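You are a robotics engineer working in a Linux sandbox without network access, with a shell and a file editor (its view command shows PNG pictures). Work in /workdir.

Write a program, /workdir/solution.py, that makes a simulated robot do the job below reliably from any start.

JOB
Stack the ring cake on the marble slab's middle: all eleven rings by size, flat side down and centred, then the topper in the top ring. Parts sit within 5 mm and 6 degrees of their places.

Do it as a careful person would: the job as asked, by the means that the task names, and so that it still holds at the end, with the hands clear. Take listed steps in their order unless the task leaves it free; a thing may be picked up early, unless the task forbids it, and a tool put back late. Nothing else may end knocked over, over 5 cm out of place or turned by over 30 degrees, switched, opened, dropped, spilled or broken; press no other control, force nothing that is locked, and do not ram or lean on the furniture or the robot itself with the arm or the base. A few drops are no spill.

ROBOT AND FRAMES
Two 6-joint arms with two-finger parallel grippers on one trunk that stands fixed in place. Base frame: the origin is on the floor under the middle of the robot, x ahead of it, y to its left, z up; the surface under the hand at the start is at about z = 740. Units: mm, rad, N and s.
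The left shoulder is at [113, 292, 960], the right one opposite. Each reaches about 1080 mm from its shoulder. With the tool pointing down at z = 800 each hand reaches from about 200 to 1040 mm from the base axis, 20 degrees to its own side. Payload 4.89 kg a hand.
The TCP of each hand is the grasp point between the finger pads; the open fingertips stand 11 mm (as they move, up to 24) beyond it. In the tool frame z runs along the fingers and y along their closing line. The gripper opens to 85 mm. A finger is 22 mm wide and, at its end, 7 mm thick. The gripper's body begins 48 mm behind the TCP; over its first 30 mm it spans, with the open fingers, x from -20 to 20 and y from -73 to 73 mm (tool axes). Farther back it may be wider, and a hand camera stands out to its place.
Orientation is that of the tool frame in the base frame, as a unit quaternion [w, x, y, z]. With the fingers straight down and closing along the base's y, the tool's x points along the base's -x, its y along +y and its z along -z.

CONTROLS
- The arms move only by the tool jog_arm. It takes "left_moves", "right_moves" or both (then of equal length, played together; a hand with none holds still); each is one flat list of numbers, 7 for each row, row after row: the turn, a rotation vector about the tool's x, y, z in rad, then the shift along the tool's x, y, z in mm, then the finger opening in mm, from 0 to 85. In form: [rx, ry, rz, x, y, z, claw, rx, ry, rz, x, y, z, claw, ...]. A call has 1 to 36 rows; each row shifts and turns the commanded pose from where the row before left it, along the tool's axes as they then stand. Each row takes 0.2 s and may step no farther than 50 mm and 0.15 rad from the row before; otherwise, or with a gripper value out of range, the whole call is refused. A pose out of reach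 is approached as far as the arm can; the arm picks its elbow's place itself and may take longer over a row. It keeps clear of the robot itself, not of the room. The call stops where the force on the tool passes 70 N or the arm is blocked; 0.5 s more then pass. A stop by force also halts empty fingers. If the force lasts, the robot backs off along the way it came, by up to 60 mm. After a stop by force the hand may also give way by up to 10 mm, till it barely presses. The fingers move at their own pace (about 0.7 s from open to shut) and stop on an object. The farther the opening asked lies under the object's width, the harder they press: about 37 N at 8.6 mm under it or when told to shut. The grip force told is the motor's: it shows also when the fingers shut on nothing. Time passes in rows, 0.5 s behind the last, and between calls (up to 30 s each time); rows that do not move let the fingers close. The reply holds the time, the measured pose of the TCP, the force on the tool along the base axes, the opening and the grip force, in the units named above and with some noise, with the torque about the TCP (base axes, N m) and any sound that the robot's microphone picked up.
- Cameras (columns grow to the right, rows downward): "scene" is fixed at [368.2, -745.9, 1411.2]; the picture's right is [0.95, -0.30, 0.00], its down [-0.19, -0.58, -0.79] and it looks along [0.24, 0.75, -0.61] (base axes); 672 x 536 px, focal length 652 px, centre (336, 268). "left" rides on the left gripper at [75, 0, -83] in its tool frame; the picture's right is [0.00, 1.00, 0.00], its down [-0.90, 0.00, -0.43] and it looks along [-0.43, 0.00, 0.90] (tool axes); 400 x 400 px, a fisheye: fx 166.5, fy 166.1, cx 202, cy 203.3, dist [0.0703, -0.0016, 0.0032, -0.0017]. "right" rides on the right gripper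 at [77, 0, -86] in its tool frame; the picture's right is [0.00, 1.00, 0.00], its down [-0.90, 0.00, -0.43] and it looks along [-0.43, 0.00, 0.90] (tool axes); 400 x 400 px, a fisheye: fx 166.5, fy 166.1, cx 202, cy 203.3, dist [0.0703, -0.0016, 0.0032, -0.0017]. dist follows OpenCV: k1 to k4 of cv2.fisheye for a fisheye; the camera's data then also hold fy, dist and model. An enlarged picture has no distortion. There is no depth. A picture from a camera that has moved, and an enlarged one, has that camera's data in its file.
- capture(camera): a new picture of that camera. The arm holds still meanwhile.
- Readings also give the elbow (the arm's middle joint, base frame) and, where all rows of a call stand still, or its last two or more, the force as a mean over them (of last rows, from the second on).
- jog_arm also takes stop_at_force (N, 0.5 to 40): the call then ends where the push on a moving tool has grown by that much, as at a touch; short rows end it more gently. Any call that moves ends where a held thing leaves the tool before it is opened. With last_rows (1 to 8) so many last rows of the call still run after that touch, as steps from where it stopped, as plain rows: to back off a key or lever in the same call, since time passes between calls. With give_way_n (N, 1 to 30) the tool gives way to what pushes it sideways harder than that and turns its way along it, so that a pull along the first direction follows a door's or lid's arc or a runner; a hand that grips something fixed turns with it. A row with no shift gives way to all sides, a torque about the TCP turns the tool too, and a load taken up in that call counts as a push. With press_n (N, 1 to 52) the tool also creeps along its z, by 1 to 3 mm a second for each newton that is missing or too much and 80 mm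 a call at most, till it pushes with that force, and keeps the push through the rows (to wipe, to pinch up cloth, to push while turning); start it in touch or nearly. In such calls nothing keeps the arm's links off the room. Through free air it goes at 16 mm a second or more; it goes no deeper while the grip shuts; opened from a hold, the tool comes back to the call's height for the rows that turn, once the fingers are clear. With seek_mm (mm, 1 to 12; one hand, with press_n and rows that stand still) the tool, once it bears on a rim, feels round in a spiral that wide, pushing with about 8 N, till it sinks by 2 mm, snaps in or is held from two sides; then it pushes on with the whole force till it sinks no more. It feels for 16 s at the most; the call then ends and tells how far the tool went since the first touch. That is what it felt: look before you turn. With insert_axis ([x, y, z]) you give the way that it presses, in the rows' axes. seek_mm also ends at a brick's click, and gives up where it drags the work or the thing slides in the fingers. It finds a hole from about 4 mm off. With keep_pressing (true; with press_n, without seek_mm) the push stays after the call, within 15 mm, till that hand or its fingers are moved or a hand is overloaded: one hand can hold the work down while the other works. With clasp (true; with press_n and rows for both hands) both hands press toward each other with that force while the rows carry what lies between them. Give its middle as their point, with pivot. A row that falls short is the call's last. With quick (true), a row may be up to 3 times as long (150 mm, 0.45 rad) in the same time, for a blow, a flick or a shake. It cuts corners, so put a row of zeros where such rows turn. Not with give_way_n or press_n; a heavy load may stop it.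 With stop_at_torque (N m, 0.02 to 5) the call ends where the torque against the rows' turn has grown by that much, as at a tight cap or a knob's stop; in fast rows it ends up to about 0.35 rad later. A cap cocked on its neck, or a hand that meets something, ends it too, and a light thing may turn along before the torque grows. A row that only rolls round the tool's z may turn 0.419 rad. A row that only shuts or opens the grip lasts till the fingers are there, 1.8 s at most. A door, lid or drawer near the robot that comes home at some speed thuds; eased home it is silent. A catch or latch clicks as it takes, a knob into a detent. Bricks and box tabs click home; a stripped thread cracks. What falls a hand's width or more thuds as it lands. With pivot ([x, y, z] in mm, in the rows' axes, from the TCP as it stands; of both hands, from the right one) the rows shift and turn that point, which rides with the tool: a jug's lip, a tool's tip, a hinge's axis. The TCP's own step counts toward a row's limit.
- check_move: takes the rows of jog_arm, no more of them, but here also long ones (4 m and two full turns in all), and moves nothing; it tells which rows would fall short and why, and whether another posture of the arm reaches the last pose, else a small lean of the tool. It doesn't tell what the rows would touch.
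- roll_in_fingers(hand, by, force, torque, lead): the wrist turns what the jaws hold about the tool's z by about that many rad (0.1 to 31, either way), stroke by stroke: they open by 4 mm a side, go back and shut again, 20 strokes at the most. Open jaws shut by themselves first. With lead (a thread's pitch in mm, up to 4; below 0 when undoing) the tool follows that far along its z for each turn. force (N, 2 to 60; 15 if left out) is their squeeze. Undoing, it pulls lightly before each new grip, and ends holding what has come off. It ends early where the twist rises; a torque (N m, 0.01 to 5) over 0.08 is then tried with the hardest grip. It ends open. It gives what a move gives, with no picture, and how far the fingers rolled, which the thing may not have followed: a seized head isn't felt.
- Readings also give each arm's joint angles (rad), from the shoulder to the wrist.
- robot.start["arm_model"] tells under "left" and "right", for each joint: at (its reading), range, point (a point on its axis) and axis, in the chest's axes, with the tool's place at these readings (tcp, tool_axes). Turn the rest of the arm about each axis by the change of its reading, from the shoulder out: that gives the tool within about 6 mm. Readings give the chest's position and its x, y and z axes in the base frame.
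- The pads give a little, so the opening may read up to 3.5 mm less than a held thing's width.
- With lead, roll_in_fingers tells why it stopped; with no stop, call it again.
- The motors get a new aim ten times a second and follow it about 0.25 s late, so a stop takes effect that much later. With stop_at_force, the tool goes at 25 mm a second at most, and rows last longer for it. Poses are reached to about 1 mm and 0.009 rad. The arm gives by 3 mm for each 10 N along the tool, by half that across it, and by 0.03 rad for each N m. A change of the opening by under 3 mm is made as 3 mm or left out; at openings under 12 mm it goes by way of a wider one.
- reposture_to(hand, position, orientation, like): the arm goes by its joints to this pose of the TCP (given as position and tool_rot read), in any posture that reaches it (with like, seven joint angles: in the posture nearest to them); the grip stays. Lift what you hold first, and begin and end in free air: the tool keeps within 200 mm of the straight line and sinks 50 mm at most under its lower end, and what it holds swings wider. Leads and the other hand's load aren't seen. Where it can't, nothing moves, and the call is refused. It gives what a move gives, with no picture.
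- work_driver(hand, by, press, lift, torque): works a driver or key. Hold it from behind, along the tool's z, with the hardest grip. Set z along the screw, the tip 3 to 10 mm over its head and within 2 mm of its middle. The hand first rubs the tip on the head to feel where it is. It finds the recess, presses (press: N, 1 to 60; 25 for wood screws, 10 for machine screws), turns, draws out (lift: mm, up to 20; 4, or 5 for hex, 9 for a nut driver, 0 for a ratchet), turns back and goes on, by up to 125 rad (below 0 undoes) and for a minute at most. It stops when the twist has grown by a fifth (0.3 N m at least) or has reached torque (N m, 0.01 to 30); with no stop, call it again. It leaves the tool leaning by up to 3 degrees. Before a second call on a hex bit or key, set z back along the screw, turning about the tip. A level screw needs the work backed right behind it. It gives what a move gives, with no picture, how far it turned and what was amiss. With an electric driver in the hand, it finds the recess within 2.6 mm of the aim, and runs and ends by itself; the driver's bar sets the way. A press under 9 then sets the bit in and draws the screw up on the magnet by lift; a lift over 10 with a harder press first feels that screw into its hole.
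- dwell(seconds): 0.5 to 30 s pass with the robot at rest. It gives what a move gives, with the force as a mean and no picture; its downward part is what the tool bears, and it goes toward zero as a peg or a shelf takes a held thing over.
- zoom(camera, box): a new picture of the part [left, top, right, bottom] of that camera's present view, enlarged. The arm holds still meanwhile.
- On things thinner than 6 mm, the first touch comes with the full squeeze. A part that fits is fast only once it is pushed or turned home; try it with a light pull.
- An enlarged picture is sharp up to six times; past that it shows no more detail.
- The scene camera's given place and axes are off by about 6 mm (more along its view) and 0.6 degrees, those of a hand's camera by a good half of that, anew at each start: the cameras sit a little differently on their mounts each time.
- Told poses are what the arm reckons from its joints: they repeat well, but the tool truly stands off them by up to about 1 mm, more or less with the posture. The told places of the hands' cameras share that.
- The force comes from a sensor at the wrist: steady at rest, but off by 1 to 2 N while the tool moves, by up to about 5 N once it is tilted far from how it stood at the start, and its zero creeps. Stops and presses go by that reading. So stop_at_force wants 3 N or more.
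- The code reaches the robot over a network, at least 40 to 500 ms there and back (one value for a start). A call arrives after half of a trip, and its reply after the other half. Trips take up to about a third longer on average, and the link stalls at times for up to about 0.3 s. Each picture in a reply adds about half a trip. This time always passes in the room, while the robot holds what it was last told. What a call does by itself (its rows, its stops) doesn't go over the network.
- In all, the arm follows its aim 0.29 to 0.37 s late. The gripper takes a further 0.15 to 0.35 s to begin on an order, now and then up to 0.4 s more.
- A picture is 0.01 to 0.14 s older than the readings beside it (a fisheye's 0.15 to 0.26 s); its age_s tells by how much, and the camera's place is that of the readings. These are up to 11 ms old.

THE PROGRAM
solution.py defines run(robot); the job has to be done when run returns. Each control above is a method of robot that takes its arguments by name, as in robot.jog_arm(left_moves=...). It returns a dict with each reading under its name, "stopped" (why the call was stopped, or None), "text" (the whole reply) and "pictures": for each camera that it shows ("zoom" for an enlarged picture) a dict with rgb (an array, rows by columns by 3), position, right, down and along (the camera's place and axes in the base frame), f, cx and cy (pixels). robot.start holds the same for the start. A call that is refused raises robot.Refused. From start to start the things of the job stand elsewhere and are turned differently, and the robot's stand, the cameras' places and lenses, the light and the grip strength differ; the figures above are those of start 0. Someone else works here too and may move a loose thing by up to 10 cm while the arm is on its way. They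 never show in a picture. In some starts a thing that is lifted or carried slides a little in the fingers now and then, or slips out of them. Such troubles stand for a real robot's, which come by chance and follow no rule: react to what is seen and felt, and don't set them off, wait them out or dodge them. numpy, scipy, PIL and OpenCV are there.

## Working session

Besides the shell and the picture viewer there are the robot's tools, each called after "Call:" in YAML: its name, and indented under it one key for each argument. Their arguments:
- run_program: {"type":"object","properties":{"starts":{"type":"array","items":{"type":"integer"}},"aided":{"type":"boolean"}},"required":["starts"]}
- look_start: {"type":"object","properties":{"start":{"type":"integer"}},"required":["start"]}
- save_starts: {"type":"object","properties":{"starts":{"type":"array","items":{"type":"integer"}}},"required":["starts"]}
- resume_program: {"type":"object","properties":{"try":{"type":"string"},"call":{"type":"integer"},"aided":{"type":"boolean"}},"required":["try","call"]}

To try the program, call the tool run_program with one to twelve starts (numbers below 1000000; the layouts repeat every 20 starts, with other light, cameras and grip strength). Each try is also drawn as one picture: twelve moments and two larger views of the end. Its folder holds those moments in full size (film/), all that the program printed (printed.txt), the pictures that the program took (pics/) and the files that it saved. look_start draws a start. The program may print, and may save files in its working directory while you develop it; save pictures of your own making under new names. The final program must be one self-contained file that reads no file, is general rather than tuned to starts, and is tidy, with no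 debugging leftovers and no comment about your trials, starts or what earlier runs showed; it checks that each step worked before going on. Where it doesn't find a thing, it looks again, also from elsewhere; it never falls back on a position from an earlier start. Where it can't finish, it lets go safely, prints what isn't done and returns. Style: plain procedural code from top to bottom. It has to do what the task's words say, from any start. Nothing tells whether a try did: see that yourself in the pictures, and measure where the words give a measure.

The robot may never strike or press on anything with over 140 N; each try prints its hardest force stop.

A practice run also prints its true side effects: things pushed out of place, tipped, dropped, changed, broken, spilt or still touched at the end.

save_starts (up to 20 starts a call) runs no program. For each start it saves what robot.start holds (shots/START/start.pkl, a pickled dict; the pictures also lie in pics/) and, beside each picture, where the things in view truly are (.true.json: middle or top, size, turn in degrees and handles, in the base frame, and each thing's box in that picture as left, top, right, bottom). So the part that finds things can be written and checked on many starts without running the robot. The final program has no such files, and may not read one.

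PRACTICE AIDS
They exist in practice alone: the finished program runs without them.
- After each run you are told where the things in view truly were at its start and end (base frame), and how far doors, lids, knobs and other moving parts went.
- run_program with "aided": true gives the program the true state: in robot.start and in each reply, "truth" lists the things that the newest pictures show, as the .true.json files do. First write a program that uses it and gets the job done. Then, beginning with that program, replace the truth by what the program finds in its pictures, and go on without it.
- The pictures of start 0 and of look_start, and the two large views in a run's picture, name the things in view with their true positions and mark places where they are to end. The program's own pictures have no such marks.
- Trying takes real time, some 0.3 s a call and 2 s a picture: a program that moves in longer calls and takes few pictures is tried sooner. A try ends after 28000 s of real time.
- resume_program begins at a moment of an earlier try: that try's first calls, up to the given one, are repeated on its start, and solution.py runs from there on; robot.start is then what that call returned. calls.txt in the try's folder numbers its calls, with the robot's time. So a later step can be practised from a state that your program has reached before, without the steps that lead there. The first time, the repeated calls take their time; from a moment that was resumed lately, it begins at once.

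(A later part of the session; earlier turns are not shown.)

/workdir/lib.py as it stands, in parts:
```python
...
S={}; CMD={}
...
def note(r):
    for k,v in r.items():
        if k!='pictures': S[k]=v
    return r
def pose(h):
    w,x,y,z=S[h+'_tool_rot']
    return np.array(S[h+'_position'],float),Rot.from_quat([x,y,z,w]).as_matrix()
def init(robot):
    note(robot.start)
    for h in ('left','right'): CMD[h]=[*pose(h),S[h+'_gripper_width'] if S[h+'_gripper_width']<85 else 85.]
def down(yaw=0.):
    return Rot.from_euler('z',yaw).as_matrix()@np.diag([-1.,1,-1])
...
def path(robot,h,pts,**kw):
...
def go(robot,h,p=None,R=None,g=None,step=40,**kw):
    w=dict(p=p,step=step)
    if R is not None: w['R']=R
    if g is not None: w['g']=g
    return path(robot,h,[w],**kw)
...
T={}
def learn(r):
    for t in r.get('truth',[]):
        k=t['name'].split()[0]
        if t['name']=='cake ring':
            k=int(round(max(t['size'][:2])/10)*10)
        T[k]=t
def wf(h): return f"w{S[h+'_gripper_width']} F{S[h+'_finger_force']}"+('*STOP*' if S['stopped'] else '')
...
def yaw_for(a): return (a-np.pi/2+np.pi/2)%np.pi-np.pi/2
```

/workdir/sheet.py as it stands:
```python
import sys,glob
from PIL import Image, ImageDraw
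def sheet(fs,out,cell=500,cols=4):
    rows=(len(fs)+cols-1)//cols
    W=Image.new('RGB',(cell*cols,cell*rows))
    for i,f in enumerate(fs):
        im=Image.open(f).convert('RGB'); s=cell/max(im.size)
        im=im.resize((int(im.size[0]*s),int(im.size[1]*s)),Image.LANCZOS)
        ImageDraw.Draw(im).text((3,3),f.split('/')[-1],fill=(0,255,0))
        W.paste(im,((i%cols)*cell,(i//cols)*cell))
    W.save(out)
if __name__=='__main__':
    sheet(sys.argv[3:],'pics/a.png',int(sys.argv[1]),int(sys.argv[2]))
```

Call:
run_program:
  starts: [7,1,2]
  aided: true

```text
start 7: the program ran to its end; ended at 29 s after 62 calls; force stops 0; side effects: none; picture: runs/012_start7/film.png
truly, at the start (base frame, mm): marble cake slab middle [546.0, -78.0, 749.0], turned -83.0 degrees; cake ring middle [695.0, 290.0, 752.0], turned 91.0 degrees; cake ring middle [698.0, -421.0, 752.0], turned 130.0 degrees; cake ring middle [574.0, 157.0, 752.0], turned 171.0 degrees; cake ring middle [568.0, -281.0, 752.0], turned -150.0 degrees; cake ring middle [714.0, -271.0, 752.0], turned -110.0 degrees; cake ring middle [723.0, 140.0, 752.0], turned -69.0 degrees; cake ring middle [563.0, -455.0, 752.0], turned -30.0 degrees; cake ring middle [549.0, 316.0, 752.0], turned 11.0 degrees; cake ring middle [695.0, 290.0, 752.0], turned 51.0 degrees; cake ring middle [698.0, -421.0, 752.0], turned 90.0 degrees; cake ring middle [574.0, 157.0, 752.0], turned 131.0 degrees; chocolate topper middle [513.0, -371.0, 765.0], turned 90.0 degrees; grey baking sheet middle [639.0, 228.0, 744.0], turned -89.0 degrees; black baking sheet middle [638.0, -355.0, 744.0], turned -90.0 degrees; ring cake leaflet middle [918.0, -148.0, 873.0], turned -91.0 degrees
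truly, at the end (base frame, mm): marble cake slab middle [546.0, -78.0, 749.0], turned -83.0 degrees; cake ring middle [696.0, 290.0, 752.0], turned 91.0 degrees; cake ring middle [698.0, -421.0, 752.0], turned 130.0 degrees; cake ring middle [574.0, 157.0, 752.0], turned 172.0 degrees; cake ring middle [568.0, -281.0, 752.0], turned -150.0 degrees; cake ring middle [714.0, -271.0, 752.0], turned -110.0 degrees; cake ring middle [723.0, 140.0, 752.0], turned -69.0 degrees; cake ring middle [563.0, -455.0, 752.0], turned -30.0 degrees; cake ring middle [549.0, 316.0, 752.0], turned 11.0 degrees; cake ring middle [696.0, 290.0, 752.0], turned 51.0 degrees; cake ring middle [698.0, -421.0, 752.0], turned 90.0 degrees; cake ring middle [574.0, 157.0, 752.0], turned 131.0 degrees; chocolate topper middle [513.0, -371.0, 765.0], turned 90.0 degrees; grey baking sheet middle [639.0, 228.0, 744.0], turned -89.0 degrees; black baking sheet middle [638.0, -355.0, 744.0], turned -90.0 degrees
[714.0, -271.0, 752.0], 'size': [110.0, 110.0, 16.0], 'yaw': -110.0, 'tilt': 0, 'foot_top_z': [744.0, 760.0]}, {'name': 'cake ring', 'centre': [723.0, 140.0, 752.0], 'size': [100.0, 100.0, 16.0], 'yaw': -69.0, 'tilt': 0, 'foot_top_z': [744.0, 760.0]}, {'name': 'cake ring', 'centre': [563.0, -455.0, 752.0], 'size': [90.0, 90.0, 16.0], 'yaw': -30.0, 'tilt': 0, 'foot_top_z': [744.0, 760.0]}, {'name': 'cake ring', 'centre': [549.0, 316.0, 752.0], 'size': [80.0, 80.0, 16.0], 'yaw': 11.0, 'tilt': 0, 'foot_top_z': [744.0, 760.0]}, {'name': 'cake ring', 'centre': [695.0, 290.0, 752.0], 'size': [70.0, 70.0, 16.0], 'yaw': 51.0, 'tilt': 0, 'foot_top_z': [744.0, 760.0]}, {'name': 'cake ring', 'centre': [698.0, -421.0, 752.0], 'size': [60.0, 60.0, 16.0], 'yaw': 90.0, 'tilt': 0, 'foot_top_z': [744.0, 760.0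]}, {'name': 'cake ring', 'centre': [574.0, 157.0, 752.0], 'size': [50.0, 50.0, 16.0], 'yaw': 131.0, 'tilt': 0, 'foot_top_z': [744.0, 760.0]}, {'name': 'chocolate topper', 'centre': [513.0, -371.0, 765.0], 'size': [36.0, 36.0, 43.0], 'yaw': 90.0, 'tilt': 0, 'foot_top_z': [744.0, 787.0]}, {'name': 'grey baking sheet', 'centre': [639.0, 228.0, 744.0], 'size': [320.0, 310.0, 9.0], 'yaw': -89.0, 'tilt': 0, 'foot_top_z': [740.0, 749.0]}, {'name': 'black baking sheet', 'centre': [638.0, -355.0, 744.0], 'size': [320.0, 310.0, 9.0], 'yaw': -90.0, 'tilt': 0, 'foot_top_z': [740.0, 749.0]}, {'name': 'ring cake leaflet', 'centre': [918.0, -148.0, 873.0], 'size': [420.0, 193.0, 265.0], 'yaw': -91.0, 'tilt': 0, 'foot_top_z': [740.0, 1005.0]}], 'pictures': {}}

== left 150 12 dir 260 cl 27: touch 767.2 [0.4, 0.1, 0.5] w13.4 F6.5|8.6 w13.4 F6.5|8.6 w13.4 F6.5|8.6 w13.4 F6.5|8.6 w13.4 F6.5|8.6 w13.4 F6.5|8.6 w13.4 F6.5|8.6 w13.4 F6.5|8.6 w13.4 F6.5|8.6 w13.4 F6.5|8.6 w13.4 F6.5|8.6 w13.4 F6.5|8.6 w13.4 F6.5|8.6 w13.4 F6.5|8.6 w13.4 F6.5|8.6 w13.4 F6.5|8.6 w13.4 F6.5|8.6 w13.4 F6.5|8.6 w13.4 F6.5|8.6 w13.4 F6.5|8.6 w13.4 F6.5|8.6 w13.4 F6.5|8.6 w13.4 F6.5|8.6 w13.4 F6.5|8.6 w13.4 F6.5|8.6 w13.4 F6.5|
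== left 130 12 dir 230 cl 28: touch 767.3 [0.0, 0.2, 0.6] w14.1 F11.0|22.2 w14.1 F11.0|22.2 w14.1 F11.0|22.2 w14.1 F11.0|22.2 w14.1 F11.0|22.2 w14.1 F11.0|22.2 w14.1 F11.0|22.2 w14.1 F11.0|22.2 w14.1 F11.0|22.2 w14.1 F11.0|22.2 w14.1 F11.0|22.2 w14.1 F11.0|22.2 w14.1 F11.0|22.2 w14.1 F11.0|22.2 w14.1 F11.0|22.2 w14.1 F11.0|22.2 w14.1 F11.0|22.2 w14.1 F11.0|22.2 w14.1 F11.0|22.2 w14.1 F11.0|22.2 w14.1 F11.0|22.2 w14.1 F11.0|22.2 w14.1 F11.0|22.2 w14.1 F11.0|22.2 w14.1 F11.0|22.2 w14.1 F11.0|

start 1: the program ran to its end; ended at 27 s after 62 calls; force stops 0; side effects: none; picture: runs/012_start1/film.png
truly, at the start (base frame, mm): marble cake slab middle [626.0, 20.0, 749.0], turned -87.0 degrees; cake ring middle [746.0, 375.0, 752.0], turned 90.0 degrees; cake ring middle [748.0, -321.0, 752.0], turned 130.0 degrees; cake ring middle [622.0, 245.0, 752.0], turned 170.0 degrees; cake ring middle [618.0, -181.0, 752.0], turned -150.0 degrees; cake ring middle [764.0, -171.0, 752.0], turned -110.0 degrees; cake ring middle [770.0, 225.0, 752.0], turned -70.0 degrees; cake ring middle [613.0, -355.0, 752.0], turned -30.0 degrees; cake ring middle [600.0, 405.0, 752.0], turned 10.0 degrees; cake ring middle [746.0, 375.0, 752.0], turned 50.0 degrees; cake ring middle [748.0, -321.0, 752.0], turned 90.0 degrees; cake ring middle [622.0, 245.0, 752.0], turned 130.0 degrees; chocolate topper middle [563.0, -271.0, 765.0], turned 90.0 degrees; grey baking sheet middle [688.0, 315.0, 744.0], turned -90.0 degrees; black baking sheet middle [688.0, -255.0, 744.0], turned -90.0 degrees
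truly, at the end (base frame, mm): marble cake slab middle [626.0, 20.0, 749.0], turned -87.0 degrees; cake ring middle [746.0, 374.0, 752.0], turned 91.0 degrees; cake ring middle [748.0, -321.0, 752.0], turned 130.0 degrees; cake ring middle [623.0, 243.0, 752.0], turned 168.0 degrees; cake ring middle [618.0, -181.0, 752.0], turned -150.0 degrees; cake ring middle [764.0, -171.0, 752.0], turned -110.0 degrees; cake ring middle [770.0, 225.0, 752.0], turned -70.0 degrees; cake ring middle [613.0, -355.0, 752.0], turned -30.0 degrees; cake ring middle [600.0, 405.0, 752.0], turned 10.0 degrees; cake ring middle [745.0, 371.0, 752.0], turned 49.0 degrees; cake ring middle [748.0, -321.0, 752.0], turned 90.0 degrees; cake ring middle [622.0, 245.0, 752.0], turned 130.0 degrees; chocolate topper middle [563.0, -271.0, 765.0], turned 90.0 degrees; grey baking sheet middle [688.0, 315.0, 744.0], turned -90.0 degrees; black baking sheet middle [688.0, -255.0, 744.0], turned -90.0 degrees; ring cake leaflet middle [966.0, 15.0, 873.0], turned -92.0 degrees
entre': [618.0, -181.0, 752.0], 'size': [120.0, 120.0, 16.0], 'yaw': -150.0, 'tilt': 0, 'foot_top_z': [744.0, 760.0]}, {'name': 'cake ring', 'centre': [764.0, -171.0, 752.0], 'size': [110.0, 110.0, 16.0], 'yaw': -110.0, 'tilt': 0, 'foot_top_z': [744.0, 760.0]}, {'name': 'cake ring', 'centre': [770.0, 225.0, 752.0], 'size': [100.0, 100.0, 16.0], 'yaw': -70.0, 'tilt': 0, 'foot_top_z': [744.0, 760.0]}, {'name': 'cake ring', 'centre': [613.0, -355.0, 752.0], 'size': [90.0, 90.0, 16.0], 'yaw': -30.0, 'tilt': 0, 'foot_top_z': [744.0, 760.0]}, {'name': 'cake ring', 'centre': [600.0, 405.0, 752.0], 'size': [80.0, 80.0, 16.0], 'yaw': 10.0, 'tilt': 0, 'foot_top_z': [744.0, 760.0]}, {'name': 'cake ring', 'centre': [746.0, 375.0, 752.0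], 'size': [70.0, 70.0, 16.0], 'yaw': 50.0, 'tilt': 0, 'foot_top_z': [744.0, 760.0]}, {'name': 'cake ring', 'centre': [748.0, -321.0, 752.0], 'size': [60.0, 60.0, 16.0], 'yaw': 90.0, 'tilt': 0, 'foot_top_z': [744.0, 760.0]}, {'name': 'cake ring', 'centre': [622.0, 245.0, 752.0], 'size': [50.0, 50.0, 16.0], 'yaw': 130.0, 'tilt': 0, 'foot_top_z': [744.0, 760.0]}, {'name': 'chocolate topper', 'centre': [563.0, -271.0, 765.0], 'size': [36.0, 36.0, 43.0], 'yaw': 90.0, 'tilt': 0, 'foot_top_z': [744.0, 787.0]}, {'name': 'grey baking sheet', 'centre': [688.0, 315.0, 744.0], 'size': [320.0, 310.0, 9.0], 'yaw': -90.0, 'tilt': 0, 'foot_top_z': [740.0, 749.0]}, {'name': 'black baking sheet', 'centre': [688.0, -255.0, 744.0], 'size': [320.0, 310.0, 9.0], 'yaw': -90.0, 'tilt': 0, 'foot_top_z': [740.0, 749.0]}], 'pictures': {}}

== left 150 12 dir 260 cl 25: touch 768.3 [0.6, 0.0, 1.0] w13.7 F8.7|8.3 w13.7 F8.7|8.3 w13.7 F8.7|8.3 w13.7 F8.7|8.3 w13.7 F8.7|8.3 w13.7 F8.7|8.3 w13.7 F8.7|8.3 w13.7 F8.7|8.3 w13.7 F8.7|8.3 w13.7 F8.7|8.3 w13.7 F8.7|8.3 w13.7 F8.7|8.3 w13.7 F8.7|8.3 w13.7 F8.7|8.3 w13.7 F8.7|8.3 w13.7 F8.7|8.3 w13.7 F8.7|8.3 w13.7 F8.7|8.3 w13.7 F8.7|8.3 w13.7 F8.7|8.3 w13.7 F8.7|8.3 w13.7 F8.7|8.3 w13.7 F8.7|8.3 w13.7 F8.7|8.3 w13.7 F8.7|8.3 w13.7 F8.7|
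== left 130 12 dir 230 cl 27: touch 768.3 [0.8, -0.5, 0.7] w14.8 F10.8|20.7 w14.8 F10.8|20.7 w14.8 F10.8|20.7 w14.8 F10.8|20.7 w14.8 F10.8|20.7 w14.8 F10.8|20.7 w14.8 F10.8|20.7 w14.8 F10.8|20.7 w14.8 F10.8|20.7 w14.8 F10.8|20.7 w14.8 F10.8|20.7 w14.8 F10.8|20.7 w14.8 F10.8|20.7 w14.8 F10.8|20.7 w14.8 F10.8|20.7 w14.8 F10.8|20.7 w14.8 F10.8|20.7 w14.8 F10.8|20.7 w14.8 F10.8|20.7 w14.8 F10.8|20.7 w14.8 F10.8|20.7 w14.8 F10.8|20.7 w14.8 F10.8|20.7 w14.8 F10.8|20.7 w14.8 F10.8|20.7 w14.8 F10.8|

start 2: the program ran to its end; ended at 34 s after 62 calls; force stops 0; side effects: none; picture: runs/012_start2/film.png
truly, at the start (base frame, mm): marble cake slab middle [599.0, -29.0, 749.0], turned -95.0 degrees; cake ring middle [742.0, 319.0, 752.0], turned 90.0 degrees; cake ring middle [748.0, -371.0, 752.0], turned 130.0 degrees; cake ring middle [619.0, 188.0, 752.0], turned 170.0 degrees; cake ring middle [618.0, -231.0, 752.0], turned -150.0 degrees; cake ring middle [764.0, -221.0, 752.0], turned -110.0 degrees; cake ring middle [767.0, 169.0, 752.0], turned -70.0 degrees; cake ring middle [613.0, -405.0, 752.0], turned -30.0 degrees; cake ring middle [597.0, 366.0, 752.0], turned -110.0 degrees; cake ring middle [742.0, 319.0, 752.0], turned 50.0 degrees; cake ring middle [748.0, -371.0, 752.0], turned 90.0 degrees; cake ring middle [619.0, 188.0, 752.0], turned 130.0 degrees; chocolate topper middle [563.0, -321.0, 765.0], turned 90.0 degrees; grey baking sheet middle [684.0, 258.0, 744.0], turned -90.0 degrees; black baking sheet middle [688.0, -305.0, 744.0], turned -90.0 degrees
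truly, at the end (base frame, mm): marble cake slab middle [599.0, -29.0, 749.0], turned -95.0 degrees; cake ring middle [742.0, 319.0, 752.0], turned 90.0 degrees; cake ring middle [748.0, -371.0, 752.0], turned 130.0 degrees; cake ring middle [618.0, 188.0, 752.0], turned 171.0 degrees; cake ring middle [618.0, -231.0, 752.0], turned -150.0 degrees; cake ring middle [764.0, -221.0, 752.0], turned -110.0 degrees; cake ring middle [767.0, 169.0, 752.0], turned -70.0 degrees; cake ring middle [613.0, -405.0, 752.0], turned -30.0 degrees; cake ring middle [597.0, 366.0, 752.0], turned -110.0 degrees; cake ring middle [742.0, 319.0, 752.0], turned 50.0 degrees; cake ring middle [748.0, -371.0, 752.0], turned 90.0 degrees; cake ring middle [619.0, 188.0, 752.0], turned 130.0 degrees; chocolate topper middle [563.0, -321.0, 765.0], turned 90.0 degrees; grey baking sheet middle [684.0, 258.0, 744.0], turned -90.0 degrees; black baking sheet middle [688.0, -305.0, 744.0], turned -90.0 degrees; ring cake leaflet middle [969.0, -27.0, 873.0], turned -89.0 degrees
e': [618.0, -231.0, 752.0], 'size': [120.0, 120.0, 16.0], 'yaw': -150.0, 'tilt': 0, 'foot_top_z': [744.0, 760.0]}, {'name': 'cake ring', 'centre': [764.0, -221.0, 752.0], 'size': [110.0, 110.0, 16.0], 'yaw': -110.0, 'tilt': 0, 'foot_top_z': [744.0, 760.0]}, {'name': 'cake ring', 'centre': [767.0, 169.0, 752.0], 'size': [100.0, 100.0, 16.0], 'yaw': -70.0, 'tilt': 0, 'foot_top_z': [744.0, 760.0]}, {'name': 'cake ring', 'centre': [613.0, -405.0, 752.0], 'size': [90.0, 90.0, 16.0], 'yaw': -30.0, 'tilt': 0, 'foot_top_z': [744.0, 760.0]}, {'name': 'cake ring', 'centre': [597.0, 366.0, 752.0], 'size': [80.0, 80.0, 16.0], 'yaw': -110.0, 'tilt': 0, 'foot_top_z': [744.0, 760.0]}, {'name': 'cake ring', 'centre': [742.0, 319.0, 752.0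], 'size': [70.0, 70.0, 16.0], 'yaw': 50.0, 'tilt': 0, 'foot_top_z': [744.0, 760.0]}, {'name': 'cake ring', 'centre': [748.0, -371.0, 752.0], 'size': [60.0, 60.0, 16.0], 'yaw': 90.0, 'tilt': 0, 'foot_top_z': [744.0, 760.0]}, {'name': 'cake ring', 'centre': [619.0, 188.0, 752.0], 'size': [50.0, 50.0, 16.0], 'yaw': 130.0, 'tilt': 0, 'foot_top_z': [744.0, 760.0]}, {'name': 'chocolate topper', 'centre': [563.0, -321.0, 765.0], 'size': [36.0, 36.0, 43.0], 'yaw': 90.0, 'tilt': 0, 'foot_top_z': [744.0, 787.0]}, {'name': 'grey baking sheet', 'centre': [684.0, 258.0, 744.0], 'size': [320.0, 310.0, 9.0], 'yaw': -90.0, 'tilt': 0, 'foot_top_z': [740.0, 749.0]}, {'name': 'black baking sheet', 'centre': [688.0, -305.0, 744.0], 'size': [320.0, 310.0, 9.0], 'yaw': -90.0, 'tilt': 0, 'foot_top_z': [740.0, 749.0]}], 'pictures': {}}

== left 150 12 dir 260 cl 26: touch 767.7 [-0.1, -0.5, 0.9] w13.6 F9.9|9.2 w13.6 F9.9|9.2 w13.6 F9.9|9.2 w13.6 F9.9|9.2 w13.6 F9.9|9.2 w13.6 F9.9|9.2 w13.6 F9.9|9.2 w13.6 F9.9|9.2 w13.6 F9.9|9.2 w13.6 F9.9|9.2 w13.6 F9.9|9.2 w13.6 F9.9|9.2 w13.6 F9.9|9.2 w13.6 F9.9|9.2 w13.6 F9.9|9.2 w13.6 F9.9|9.2 w13.6 F9.9|9.2 w13.6 F9.9|9.2 w13.6 F9.9|9.2 w13.6 F9.9|9.2 w13.6 F9.9|9.2 w13.6 F9.9|9.2 w13.6 F9.9|9.2 w13.6 F9.9|9.2 w13.6 F9.9|9.2 w13.6 F9.9|
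== left 130 12 dir 230 cl 27: touch 767.7 [0.2, -0.2, 1.0] w14.3 F14.4|24.9 w14.3 F14.4|24.9 w14.3 F14.4|24.9 w14.3 F14.4|24.9 w14.3 F14.4|24.9 w14.3 F14.4|24.9 w14.3 F14.4|24.9 w14.3 F14.4|24.9 w14.3 F14.4|24.9 w14.3 F14.4|24.9 w14.3 F14.4|24.9 w14.3 F14.4|24.9 w14.3 F14.4|24.9 w14.3 F14.4|24.9 w14.3 F14.4|24.9 w14.3 F14.4|24.9 w14.3 F14.4|24.9 w14.3 F14.4|24.9 w14.3 F14.4|24.9 w14.3 F14.4|24.9 w14.3 F14.4|24.9 w14.3 F14.4|24.9 w14.3 F14.4|24.9 w14.3 F14.4|24.9 w14.3 F14.4|24.9 w14.3 F14.4|
```

```bash
cd /workdir; cat lib.py > solution.py; cat >> solution.py <<'E'
def watch(robot,h,n):
    for i in range(n):
        r=note(robot.zoom(camera=h,box=[102,100,302,300]))
        print(f"{S['clock']:.1f}",wf(h),S[h+'_ft_force'][2],end='|')
def hold(robot,h,d,g,a=None,cl=0.5):
    a=np.radians(a); u=np.array([np.cos(a),np.sin(a),0])
    print('\n==',h,d,g,'dir',round(np.degrees(a)),end=': ')
    p=np.array(T[d]['centre'][:2]+[768.1])+u*(d/2-8.3); R=down(yaw_for(a))
    path(robot,h,[dict(p=p+Z*70,R=R,g=26),dict(p=p+Z*4)])
    go(robot,h,p-Z*4,step=2,stop_at_force=4)
    go(robot,h,pose(h)[0]+Z*cl,g=20)
    go(robot,h,g=g); print(wf(h),end='|')
    watch(robot,h,30)
    path(robot,h,[dict(g=18),dict(g=26),dict(p=p+Z*70)])
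def run(robot):
    init(robot); learn(robot.start)
    for h in ('left','right'):
        if not all(k in T for k in (150,140,130,120,110,100,90,80,'grey','black')):
            go(robot,h,[700,300 if h=='left' else -300,1000]); learn(robot.capture(camera=h)); learn(robot.capture(camera='scene'))
    go(robot,'right',[450,-350,950])
    hold(robot,'left',150,12,260)
E
```

```text
(no output)
```

Call:
run_program:
  starts: [7,1,2]
  aided: true

```text
start 7: the program ran to its end; ended at 17 s after 36 calls; force stops 0; side effects: none; picture: runs/013_start7/film.png
truly, at the start (base frame, mm): marble cake slab middle [546.0, -78.0, 749.0], turned -83.0 degrees; cake ring middle [695.0, 290.0, 752.0], turned 91.0 degrees; cake ring middle [698.0, -421.0, 752.0], turned 130.0 degrees; cake ring middle [574.0, 157.0, 752.0], turned 171.0 degrees; cake ring middle [568.0, -281.0, 752.0], turned -150.0 degrees; cake ring middle [714.0, -271.0, 752.0], turned -110.0 degrees; cake ring middle [723.0, 140.0, 752.0], turned -69.0 degrees; cake ring middle [563.0, -455.0, 752.0], turned -30.0 degrees; cake ring middle [549.0, 316.0, 752.0], turned 11.0 degrees; cake ring middle [695.0, 290.0, 752.0], turned 51.0 degrees; cake ring middle [698.0, -421.0, 752.0], turned 90.0 degrees; cake ring middle [574.0, 157.0, 752.0], turned 131.0 degrees; chocolate topper middle [513.0, -371.0, 765.0], turned 90.0 degrees; grey baking sheet middle [639.0, 228.0, 744.0], turned -89.0 degrees; black baking sheet middle [638.0, -355.0, 744.0], turned -90.0 degrees; ring cake leaflet middle [918.0, -148.0, 873.0], turned -91.0 degrees
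truly, at the end (base frame, mm): marble cake slab middle [546.0, -78.0, 749.0], turned -83.0 degrees; cake ring middle [696.0, 290.0, 752.0], turned 91.0 degrees; cake ring middle [698.0, -421.0, 752.0], turned 130.0 degrees; cake ring middle [574.0, 157.0, 752.0], turned 171.0 degrees; cake ring middle [568.0, -281.0, 752.0], turned -150.0 degrees; cake ring middle [714.0, -271.0, 752.0], turned -110.0 degrees; cake ring middle [723.0, 140.0, 752.0], turned -69.0 degrees; cake ring middle [563.0, -455.0, 752.0], turned -30.0 degrees; cake ring middle [549.0, 316.0, 752.0], turned 11.0 degrees; cake ring middle [695.0, 290.0, 752.0], turned 51.0 degrees; cake ring middle [698.0, -421.0, 752.0], turned 90.0 degrees; cake ring middle [574.0, 157.0, 752.0], turned 131.0 degrees; chocolate topper middle [513.0, -371.0, 765.0], turned 90.0 degrees; grey baking sheet middle [639.0, 228.0, 744.0], turned -89.0 degrees; black baking sheet middle [638.0, -355.0, 744.0], turned -90.0 degrees; ring cake leaflet middle [918.0, -148.0, 873.0], turned -91.0 degrees

== left 150 12 dir 260: w13.4 F7.2|8.2 w13.4 F7.2 0.2|8.2 w13.4 F7.2 0.2|8.2 w13.4 F7.2 0.2|8.2 w13.4 F7.2 0.2|8.2 w13.4 F7.2 0.2|8.2 w13.4 F7.2 0.2|8.2 w13.4 F7.2 0.2|8.2 w13.4 F7.2 0.2|8.2 w13.4 F7.2 0.2|8.2 w13.4 F7.2 0.2|8.2 w13.4 F7.2 0.2|8.2 w13.4 F7.2 0.2|8.2 w13.4 F7.2 0.2|8.2 w13.4 F7.2 0.2|8.2 w13.4 F7.2 0.2|8.2 w13.4 F7.2 0.2|8.2 w13.4 F7.2 0.2|8.2 w13.4 F7.2 0.2|8.2 w13.4 F7.2 0.2|8.2 w13.4 F7.2 0.2|8.2 w13.4 F7.2 0.2|8.2 w13.4 F7.2 0.2|8.2 w13.4 F7.2 0.2|8.2 w13.4 F7.2 0.2|8.2 w13.4 F7.2 0.2|8.2 w13.4 F7.2 0.2|8.2 w13.4 F7.2 0.2|8.2 w13.4 F7.2 0.2|8.2 w13.4 F7.2 0.2|8.2 w13.4 F7.2 0.2|

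start 1: the program ran to its end; ended at 15 s after 36 calls; force stops 0; side effects: none; picture: runs/013_start1/film.png
truly, at the start (base frame, mm): marble cake slab middle [626.0, 20.0, 749.0], turned -87.0 degrees; cake ring middle [746.0, 375.0, 752.0], turned 90.0 degrees; cake ring middle [748.0, -321.0, 752.0], turned 130.0 degrees; cake ring middle [622.0, 245.0, 752.0], turned 170.0 degrees; cake ring middle [618.0, -181.0, 752.0], turned -150.0 degrees; cake ring middle [764.0, -171.0, 752.0], turned -110.0 degrees; cake ring middle [770.0, 225.0, 752.0], turned -70.0 degrees; cake ring middle [613.0, -355.0, 752.0], turned -30.0 degrees; cake ring middle [600.0, 405.0, 752.0], turned 10.0 degrees; cake ring middle [746.0, 375.0, 752.0], turned 50.0 degrees; cake ring middle [748.0, -321.0, 752.0], turned 90.0 degrees; cake ring middle [622.0, 245.0, 752.0], turned 130.0 degrees; chocolate topper middle [563.0, -271.0, 765.0], turned 90.0 degrees; grey baking sheet middle [688.0, 315.0, 744.0], turned -90.0 degrees; black baking sheet middle [688.0, -255.0, 744.0], turned -90.0 degrees
truly, at the end (base frame, mm): marble cake slab middle [626.0, 20.0, 749.0], turned -87.0 degrees; cake ring middle [745.0, 374.0, 752.0], turned 91.0 degrees; cake ring middle [748.0, -321.0, 752.0], turned 130.0 degrees; cake ring middle [622.0, 245.0, 752.0], turned 170.0 degrees; cake ring middle [618.0, -181.0, 752.0], turned -150.0 degrees; cake ring middle [764.0, -171.0, 752.0], turned -110.0 degrees; cake ring middle [770.0, 225.0, 752.0], turned -70.0 degrees; cake ring middle [613.0, -355.0, 752.0], turned -30.0 degrees; cake ring middle [600.0, 405.0, 752.0], turned 10.0 degrees; cake ring middle [746.0, 375.0, 752.0], turned 50.0 degrees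; cake ring middle [748.0, -321.0, 752.0], turned 90.0 degrees; cake ring middle [622.0, 245.0, 752.0], turned 130.0 degrees; chocolate topper middle [563.0, -271.0, 765.0], turned 90.0 degrees; grey baking sheet middle [688.0, 315.0, 744.0], turned -90.0 degrees; black baking sheet middle [688.0, -255.0, 744.0], turned -90.0 degrees; ring cake leaflet middle [966.0, 15.0, 873.0], turned -92.0 degrees

== left 150 12 dir 260: w14.1 F7.0|8.2 w14.1 F7.0 0.6|8.2 w14.1 F7.0 0.6|8.2 w14.1 F7.0 0.6|8.2 w14.1 F7.0 0.6|8.2 w14.1 F7.0 0.6|8.2 w14.1 F7.0 0.6|8.2 w14.1 F7.0 0.6|8.2 w14.1 F7.0 0.6|8.2 w14.1 F7.0 0.6|8.2 w14.1 F7.0 0.6|8.2 w14.1 F7.0 0.6|8.2 w14.1 F7.0 0.6|8.2 w14.1 F7.0 0.6|8.2 w14.1 F7.0 0.6|8.2 w14.1 F7.0 0.6|8.2 w14.1 F7.0 0.6|8.2 w14.1 F7.0 0.6|8.2 w14.1 F7.0 0.6|8.2 w14.1 F7.0 0.6|8.2 w14.1 F7.0 0.6|8.2 w14.1 F7.0 0.6|8.2 w14.1 F7.0 0.6|8.2 w14.1 F7.0 0.6|8.2 w14.1 F7.0 0.6|8.2 w14.1 F7.0 0.6|8.2 w14.1 F7.0 0.6|8.2 w14.1 F7.0 0.6|8.2 w14.1 F7.0 0.6|8.2 w14.1 F7.0 0.6|8.2 w14.1 F7.0 0.6|

start 2: the program ran to its end; ended at 19 s after 36 calls; force stops 0; side effects: cake ring0 broken; picture: runs/013_start2/film.png
truly, at the start (base frame, mm): marble cake slab middle [599.0, -29.0, 749.0], turned -95.0 degrees; cake ring middle [742.0, 319.0, 752.0], turned 90.0 degrees; cake ring middle [748.0, -371.0, 752.0], turned 130.0 degrees; cake ring middle [619.0, 188.0, 752.0], turned 170.0 degrees; cake ring middle [618.0, -231.0, 752.0], turned -150.0 degrees; cake ring middle [764.0, -221.0, 752.0], turned -110.0 degrees; cake ring middle [767.0, 169.0, 752.0], turned -70.0 degrees; cake ring middle [613.0, -405.0, 752.0], turned -30.0 degrees; cake ring middle [597.0, 366.0, 752.0], turned -110.0 degrees; cake ring middle [742.0, 319.0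, 752.0], turned 50.0 degrees; cake ring middle [748.0, -371.0, 752.0], turned 90.0 degrees; cake ring middle [619.0, 188.0, 752.0], turned 130.0 degrees; chocolate topper middle [563.0, -321.0, 765.0], turned 90.0 degrees; grey baking sheet middle [684.0, 258.0, 744.0], turned -90.0 degrees; black baking sheet middle [688.0, -305.0, 744.0], turned -90.0 degrees
truly, at the end (base frame, mm): marble cake slab middle [599.0, -29.0, 749.0], turned -95.0 degrees; cake ring middle [742.0, 318.0, 752.0], turned 90.0 degrees; cake ring middle [748.0, -371.0, 752.0], turned 130.0 degrees; cake ring middle [619.0, 188.0, 752.0], turned 170.0 degrees; cake ring middle [618.0, -231.0, 752.0], turned -150.0 degrees; cake ring middle [764.0, -221.0, 752.0], turned -110.0 degrees; cake ring middle [767.0, 169.0, 752.0], turned -70.0 degrees; cake ring middle [613.0, -405.0, 752.0], turned -30.0 degrees; cake ring middle [597.0, 366.0, 752.0], turned -110.0 degrees; cake ring middle [740.0, 312.0, 752.0], turned 48.0 degrees; cake ring middle [748.0, -371.0, 752.0], turned 90.0 degrees; cake ring middle [619.0, 188.0, 752.0], turned 130.0 degrees; chocolate topper middle [563.0, -321.0, 765.0], turned 90.0 degrees; grey baking sheet middle [684.0, 258.0, 744.0], turned -90.0 degrees; black baking sheet middle [688.0, -305.0, 744.0], turned -90.0 degrees; ring cake leaflet middle [969.0, -27.0, 873.0], turned -89.0 degrees

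== left 150 12 dir 260: w13.6 F9.8|9.1 w13.6 F9.8 0.6|9.1 w13.6 F9.8 0.6|9.1 w13.6 F9.8 0.6|9.1 w13.6 F9.8 0.6|9.1 w13.6 F9.8 0.6|9.1 w13.6 F9.8 0.6|9.1 w13.6 F9.8 0.6|9.1 w13.6 F9.8 0.6|9.1 w13.6 F9.8 0.6|9.1 w13.6 F9.8 0.6|9.1 w13.6 F9.8 0.6|9.1 w13.6 F9.8 0.6|9.1 w13.6 F9.8 0.6|9.1 w13.6 F9.8 0.6|9.1 w13.6 F9.8 0.6|9.1 w13.6 F9.8 0.6|9.1 w13.6 F9.8 0.6|9.1 w13.6 F9.8 0.6|9.1 w13.6 F9.8 0.6|9.1 w13.6 F9.8 0.6|9.1 w13.6 F9.8 0.6|9.1 w13.6 F9.8 0.6|9.1 w13.6 F9.8 0.6|9.1 w13.6 F9.8 0.6|9.1 w13.6 F9.8 0.6|9.1 w13.6 F9.8 0.6|9.1 w13.6 F9.8 0.6|9.1 w13.6 F9.8 0.6|9.1 w13.6 F9.8 0.6|9.1 w13.6 F9.8 0.6|
```

```bash
cd /workdir; ls runs/013_start2/pics | head -8; ls runs/013_start2/film; python3 sheet.py 600 3 $(ls runs/013_start2/pics/*zoom*.png | head -1) $(ls runs/013_start1/pics/*zoom*.png | head -1) $(ls runs/013_start7/pics/*zoom*.png | head -1); cat runs/013_start2/calls.txt | head -12; tail -3 runs/013_start2/calls.txt
```

```text
000_left.json
000_left.png
000_right.json
000_right.png
000_scene.json
000_scene.png
007_zoom.json
007_zoom.png
00_0s.png
01_0s.png
02_6s.png
03_6s.png
04_6s.png
05_12s.png
06_12s.png
07_17s.png
08_17s.png
09_17s.png
10_19s.png
11_19s.png
1 2.1 s jog_arm
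2 4.7 s jog_arm
3 6.3 s jog_arm
4 7.6 s jog_arm
5 9.1 s jog_arm
6 9.2 s zoom
7 9.5 s zoom
8 9.8 s zoom
9 10.0 s zoom
10 10.4 s zoom
11 10.7 s zoom
12 11.0 s zoom
34 16.8 s zoom
35 17.1 s zoom
36 19.4 s jog_arm
```

View /workdir/pics/a.png

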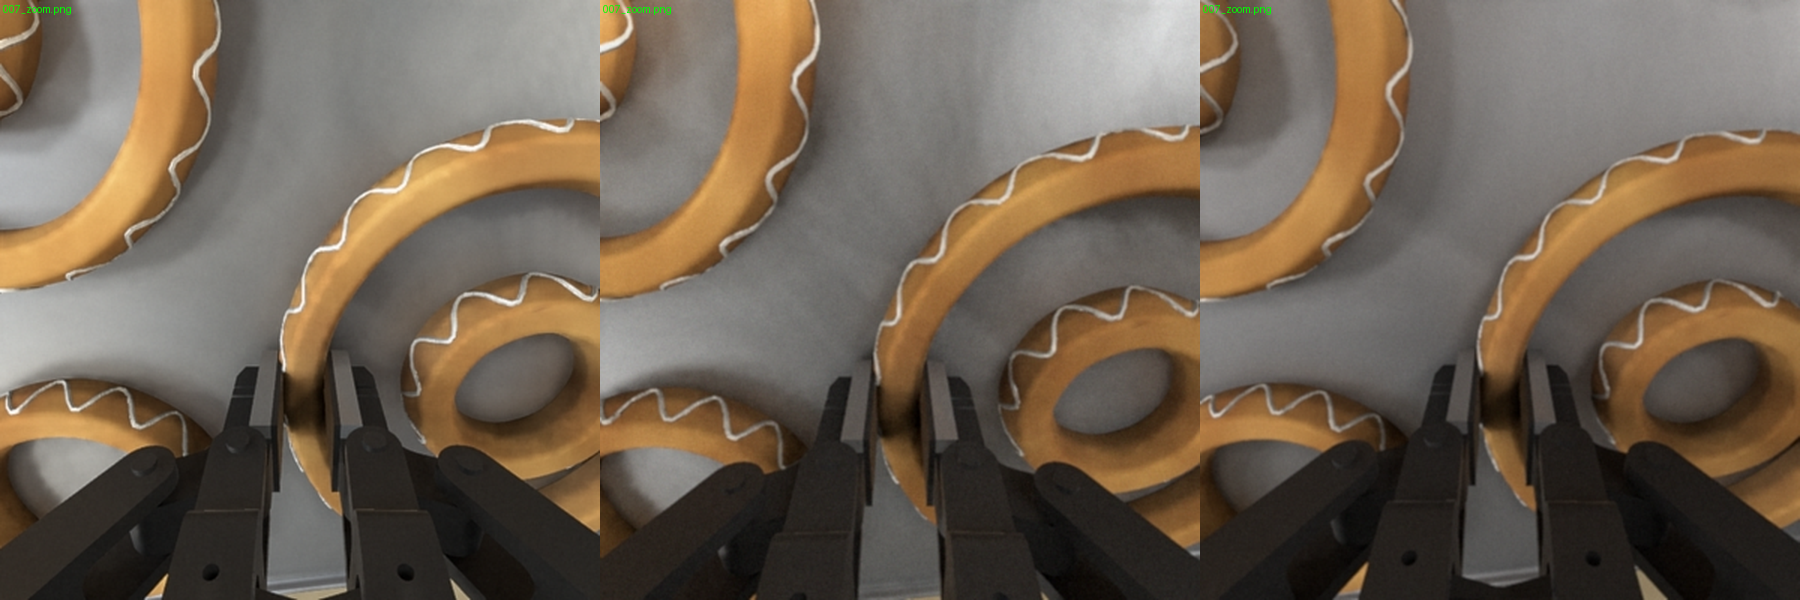

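```bash
cd /workdir; cat lib.py > solution.py; cat >> solution.py <<'E'
def sweep(robot,h,d,g,angs,cl=0.5):
    z=None
    print('\n==',h,d,g,'yaw',T[d]['yaw'])
    for a in angs:
        a=np.radians(a); u=np.array([np.cos(a),np.sin(a),0])
        p=np.array(T[d]['centre'][:2]+[768.1 if z is None else z])+u*(d/2-8.3); R=down(yaw_for(a))
        if z is None:
            path(robot,h,[dict(p=p+Z*70,R=R,g=26),dict(p=p+Z*4)])
            go(robot,h,p-Z*4,step=2,stop_at_force=4)
            z=pose(h)[0][2]+cl; p[2]=z
        path(robot,h,[dict(g=24),dict(p=p,R=R,step=4),dict(g=20)])
        go(robot,h,g=g); print(round(np.degrees(a)-T[d]['yaw'])%360,wf(h),end='|')
        for i in range(4):
            note(robot.dwell(seconds=0.5)); print(wf(h),end='|')
        print()
    path(robot,h,[dict(g=26),dict(p=p+Z*70)])
def run(robot):
    init(robot); learn(robot.start)
    for h in ('left','right'):
        if not all(k in T for k in (150,140,130,120,110,100,90,80,'grey','black')):
            go(robot,h,[700,300 if h=='left' else -300,1000]); learn(robot.capture(camera=h)); learn(robot.capture(camera='scene'))
    go(robot,'right',[450,-350,950])
    sweep(robot,'left',150,13,range(300,250,-3))
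    go(robot,'left',[450,350,950])
    sweep(robot,'right',120,13,range(50,100,3))
E
```

```text
(no output)
```

Call:
run_program:
  starts: [1,6]
  aided: true

```text
start 1: the program ran to its end; ended at 290 s after 212 calls; force stops 0; side effects: cake ring0 broken; cake ring3 broken; picture: runs/014_start1/film.png
truly, at the start (base frame, mm): marble cake slab middle [626.0, 20.0, 749.0], turned -87.0 degrees; cake ring middle [746.0, 375.0, 752.0], turned 90.0 degrees; cake ring middle [748.0, -321.0, 752.0], turned 130.0 degrees; cake ring middle [622.0, 245.0, 752.0], turned 170.0 degrees; cake ring middle [618.0, -181.0, 752.0], turned -150.0 degrees; cake ring middle [764.0, -171.0, 752.0], turned -110.0 degrees; cake ring middle [770.0, 225.0, 752.0], turned -70.0 degrees; cake ring middle [613.0, -355.0, 752.0], turned -30.0 degrees; cake ring middle [600.0, 405.0, 752.0], turned 10.0 degrees; cake ring middle [746.0, 375.0, 752.0], turned 50.0 degrees; cake ring middle [748.0, -321.0, 752.0], turned 90.0 degrees; cake ring middle [622.0, 245.0, 752.0], turned 130.0 degrees; chocolate topper middle [563.0, -271.0, 765.0], turned 90.0 degrees; grey baking sheet middle [688.0, 315.0, 744.0], turned -90.0 degrees; black baking sheet middle [688.0, -255.0, 744.0], turned -90.0 degrees
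truly, at the end (base frame, mm): marble cake slab middle [626.0, 20.0, 749.0], turned -87.0 degrees; cake ring middle [747.0, 372.0, 752.0], turned 88.0 degrees; cake ring middle [750.0, -319.0, 752.0], turned 129.0 degrees; cake ring middle [622.0, 245.0, 752.0], turned 170.0 degrees; cake ring middle [620.0, -179.0, 752.0], turned -134.0 degrees; cake ring middle [769.0, -169.0, 752.0], turned -112.0 degrees; cake ring middle [770.0, 225.0, 752.0], turned -70.0 degrees; cake ring middle [614.0, -351.0, 752.0], turned -31.0 degrees; cake ring middle [600.0, 405.0, 752.0], turned 10.0 degrees; cake ring middle [752.0, 365.0, 752.0], turned 48.0 degrees; cake ring middle [750.0, -319.0, 752.0], turned 89.0 degrees; cake ring middle [622.0, 245.0, 752.0], turned 130.0 degrees; chocolate topper middle [567.0, -263.0, 765.0], turned 88.0 degrees; black baking sheet middle [692.0, -251.0, 744.0], turned -91.0 degrees; grey baking sheet middle [688.0, 315.0, 744.0], turned -90.0 degrees; ring cake leaflet middle [966.0, 15.0, 873.0], turned -92.0 degrees

== left 150 13 yaw 90.0
210 w15.2 F9.3|w14.1 F4.9|w14.1 F4.2|w13.7 F3.7|w22.9 F0.1|
207 w15.2 F9.1|w14.1 F6.3|w14.1 F4.1|w20.0 F0.1|w14.8 F4.3|
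204 w14.8 F8.8|w14.1 F2.2|w14.1 F2.7|w14.1 F2.2|w14.1 F2.5|
201 w15.2 F6.7|w14.4 F5.4|w14.1 F4.0|w14.1 F3.9|w13.7 F3.8|
198 w14.4 F6.4|w14.1 F4.7|w13.7 F4.5|w13.7 F3.1|w13.3 F3.2|
195 w22.9 F0.1*STOP*|w13.7 F0.7|w14.1 F3.6|w13.7 F2.5|w13.7 F2.2|
192 w13.7 F1.2|w13.7 F0.9|w13.7 F1.4|w13.7 F0.7|w13.7 F0.3|
189 w14.4 F3.8|w13.7 F2.9|w13.7 F2.7|w13.7 F1.9|w13.7 F2.0|
186 w14.8 F6.0|w14.1 F4.2|w13.7 F3.4|w13.7 F3.0|w13.7 F2.6|
183 w14.4 F7.6|w13.7 F28.1|w14.4 F3.0|w14.1 F2.9|w14.1 F3.6|
180 w15.2 F9.5|w14.1 F4.4|w13.7 F3.9|w11.5 F0.0|w13.7 F9.5|
177 w11.8 F28.4|w14.1 F1.1|w14.1 F1.5|w13.7 F1.5|w13.7 F1.3|
174 w13.7 F2.1|w13.3 F2.4|w13.3 F1.2|w13.3 F1.3|w13.3 F0.7|
171 w13.3 F0.0|w13.3 F0.1|w13.3 F0.0|w13.3 F0.0|w13.3 F0.0|
168 w13.7 F1.1|w13.3 F0.2|w13.3 F0.4|w13.3 F0.3|w13.3 F0.0|
165 w20.4 F0.0|w14.1 F1.8|w14.1 F1.6|w13.7 F1.6|w13.7 F0.8|
162 w14.4 F4.2|w14.1 F3.4|w13.7 F2.4|w13.7 F1.9|w13.7 F2.2|

== right 120 13 yaw -150.0
200 w15.2 F10.1|w14.1 F4.5|w14.1 F4.8|w14.1 F5.1|w14.1 F4.3|
203 w15.2 F10.6|w14.4 F4.4|w14.4 F4.2|w14.4 F4.3|w14.4 F4.5|
206 w15.5 F11.3|w14.4 F6.4|w14.4 F2.7|w14.4 F3.8|w14.4 F3.6|
209 w15.2 F10.6|w14.4 F6.3|w14.1 F3.4|w14.4 F2.7|w14.4 F3.3|
212 w15.2 F9.3|w14.1 F4.4|w14.1 F3.5|w13.3 F28.5|w14.4 F2.6|
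215 w14.4 F3.0|w14.1 F2.0|w14.1 F2.0|w14.1 F1.7|w13.7 F1.8|
218 w14.8 F4.9|w14.1 F3.2|w14.1 F2.7|w13.7 F2.3|w13.7 F2.6|
221 w14.1 F3.4|w11.5 F0.1|w14.1 F3.4|w14.1 F2.4|w13.7 F2.5|
224 w14.4 F5.8|w13.7 F3.8|w13.3 F3.3|w13.3 F3.7|w13.3 F2.8|
227 w14.8 F4.0|w14.4 F2.6|w14.1 F2.5|w13.7 F2.4|w13.7 F2.5|
230 w14.4 F4.4|w14.1 F3.3|w13.7 F2.5|w13.7 F2.4|w13.7 F2.1|
233 w20.4 F1.3*STOP*|w14.1 F2.2|w22.9 F0.0|w13.7 F9.8|w14.4 F1.9|
236 w14.1 F2.3|w13.7 F2.2|w13.7 F1.3|w13.3 F0.9|w13.3 F1.3|
239 w15.2 F0.1|w13.7 F2.3|w13.3 F2.3|w13.3 F1.4|w13.3 F1.7|
242 w14.4 F6.1|w12.9 F28.5|w14.1 F1.5|w13.7 F1.8|w13.7 F1.3|
245 w14.4 F4.1|w14.1 F2.9|w13.7 F2.6|w13.7 F2.0|w13.7 F1.9|
248 w16.3 F0.1|w14.1 F2.2|w14.1 F2.1|w14.1 F1.8|w13.7 F1.5|

start 6: the program ran to its end; ended at 343 s after 212 calls; force stops 0; side effects: cake ring0 broken; cake ring3 broken; picture: runs/014_start6/film.png
truly, at the start (base frame, mm): marble cake slab middle [751.0, -24.0, 749.0], turned -80.0 degrees; cake ring middle [845.0, 339.0, 752.0], turned 88.0 degrees; cake ring middle [848.0, -371.0, 752.0], turned 130.0 degrees; cake ring middle [718.0, 213.0, 752.0], turned 168.0 degrees; cake ring middle [718.0, -231.0, 752.0], turned -150.0 degrees; cake ring middle [864.0, -221.0, 752.0], turned -110.0 degrees; cake ring middle [883.0, 178.0, 752.0], turned -24.0 degrees; cake ring middle [713.0, -405.0, 752.0], turned -30.0 degrees; cake ring middle [677.0, 380.0, 752.0], turned -59.0 degrees; cake ring middle [845.0, 339.0, 752.0], turned 48.0 degrees; cake ring middle [848.0, -371.0, 752.0], turned 90.0 degrees; cake ring middle [718.0, 213.0, 752.0], turned 128.0 degrees; chocolate topper middle [663.0, -321.0, 765.0], turned 90.0 degrees; grey baking sheet middle [786.0, 281.0, 744.0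], turned -92.0 degrees; black baking sheet middle [788.0, -305.0, 744.0], turned -90.0 degrees
truly, at the end (base frame, mm): marble cake slab middle [751.0, -24.0, 749.0], turned -80.0 degrees; cake ring middle [846.0, 338.0, 752.0], turned 86.0 degrees; cake ring middle [851.0, -368.0, 752.0], turned 129.0 degrees; cake ring middle [718.0, 213.0, 752.0], turned 168.0 degrees; cake ring middle [718.0, -230.0, 752.0], turned -137.0 degrees; cake ring middle [869.0, -219.0, 752.0], turned -111.0 degrees; cake ring middle [883.0, 178.0, 752.0], turned -24.0 degrees; cake ring middle [715.0, -400.0, 752.0], turned -31.0 degrees; cake ring middle [677.0, 380.0, 752.0], turned -59.0 degrees; cake ring middle [858.0, 326.0, 752.0], turned 44.0 degrees; cake ring middle [851.0, -368.0, 752.0], turned 89.0 degrees; cake ring middle [718.0, 213.0, 752.0], turned 128.0 degrees; chocolate topper middle [667.0, -313.0, 765.0], turned 88.0 degrees; black baking sheet middle [795.0, -299.0, 744.0], turned -92.0 degrees; ring cake leaflet middle [1066.0, -32.0, 873.0], turned -89.0 degrees; grey baking sheet middle [786.0, 281.0, 744.0], turned -92.0 degrees

== left 150 13 yaw 88.0
212 w14.1 F7.6|w13.7 F4.5|w13.2 F4.5|w13.2 F3.5|w13.2 F4.0|
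209 w15.1 F12.6|w14.1 F6.4|w19.1 F2.1|w14.5 F4.7|w14.1 F3.8|
206 w14.7 F13.1|w14.1 F6.2|w22.9 F0.1|w14.1 F3.3|w13.7 F2.8|
203 w14.5 F5.7|w13.7 F3.9|w13.7 F3.6|w13.7 F2.8|w13.7 F2.3|
200 w21.2 F0.0|w13.7 F14.2|w14.5 F4.1|w14.1 F2.7|w13.7 F2.4|
197 w14.1 F4.1|w13.7 F2.9|w13.2 F2.3|w13.2 F2.2|w13.2 F1.9|
194 w13.2 F0.4|w13.2 F0.4|w13.2 F0.4|w13.2 F0.0|w13.2 F0.9|
191 w13.2 F0.0|w13.2 F0.7|w13.2 F0.5|w13.2 F0.0|w13.2 F0.5|
188 w14.1 F2.3|w13.7 F1.8|w13.7 F0.9|w13.7 F0.8|w13.7 F1.3|
185 w22.9 F0.1*STOP*|w14.1 F0.0|w11.5 F38.9|w14.1 F1.8|w14.1 F1.4|
182 w14.1 F5.4|w13.7 F2.8|w13.7 F2.7|w13.7 F2.0|w13.7 F2.7|
179 w22.5 F0.0|w13.7 F4.0|w13.2 F2.9|w13.7 F3.5|w13.7 F3.1|
176 w18.9 F1.2*STOP*|w13.7 F2.3|w13.2 F1.4|w13.2 F1.6|w13.2 F1.4|
173 w13.7 F0.8|w13.7 F0.8|w13.7 F0.8|w13.7 F0.6|w13.7 F0.8|
170 w13.2 F0.1|w13.2 F0.1|w13.2 F0.2|w13.2 F0.1|w13.2 F0.0|
167 w22.9 F0.1*STOP*|w13.7 F2.4|w13.7 F1.7|w13.2 F2.0|w13.2 F1.5|
164 w14.1 F8.5|w22.5 F0.1|w13.7 F3.9|w13.7 F2.8|w13.7 F2.7|

== right 120 13 yaw -150.0
200 w14.7 F11.2|w14.1 F5.7|w14.1 F6.5|w14.1 F6.6|w14.1 F6.5|
203 w14.7 F13.2|w14.1 F6.9|w14.1 F6.5|w14.1 F5.8|w14.1 F7.4|
206 w14.5 F11.2|w14.1 F6.4|w22.9 F0.0|w14.1 F2.3|w13.7 F1.1|
209 w22.9 F0.0|w13.7 F2.7|w13.2 F2.0|w13.2 F1.7|w13.2 F1.9|
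212 w13.7 F0.9|w13.7 F0.2|w13.7 F0.8|w13.7 F0.5|w13.7 F0.3|
215 w13.7 F0.8|w13.7 F1.1|w13.7 F0.5|w13.7 F0.2|w13.7 F0.9|
218 w13.2 F12.8|w12.0 F8.6|w13.7 F0.1|w14.5 F0.2|w14.1 F14.1|
221 w14.1 F4.5|w13.7 F2.8|w13.7 F2.2|w13.7 F2.3|w13.2 F2.4|
224 w14.5 F8.1|w22.9 F0.0|w12.8 F0.0|w14.1 F3.3|w13.7 F2.5|
227 w22.9 F1.0|w13.7 F2.2|w13.7 F1.7|w13.7 F0.8|w13.7 F1.1|
230 w14.1 F2.4|w13.7 F1.2|w13.7 F0.8|w13.7 F1.0|w13.7 F0.9|
233 w13.7 F3.4|w13.2 F1.9|w13.2 F0.9|w13.2 F1.1|w13.2 F0.9|
236 w13.7 F2.3|w13.7 F1.2|w13.7 F1.2|w13.2 F1.3|w13.2 F1.2|
239 w14.1 F23.2*STOP*|w20.4 F1.3|w13.7 F2.5|w13.2 F1.8|w13.2 F1.8|
242 w18.1 F2.1*STOP*|w19.9 F1.0|w11.5 F38.9|w13.7 F1.4|w13.7 F0.7|
245 w14.1 F4.5|w13.2 F2.3|w13.2 F2.3|w13.2 F2.1|w12.8 F0.6|
248 w13.2 F1.3|w12.8 F0.3|w12.8 F0.6|w12.8 F0.6|w12.8 F0.7|
```

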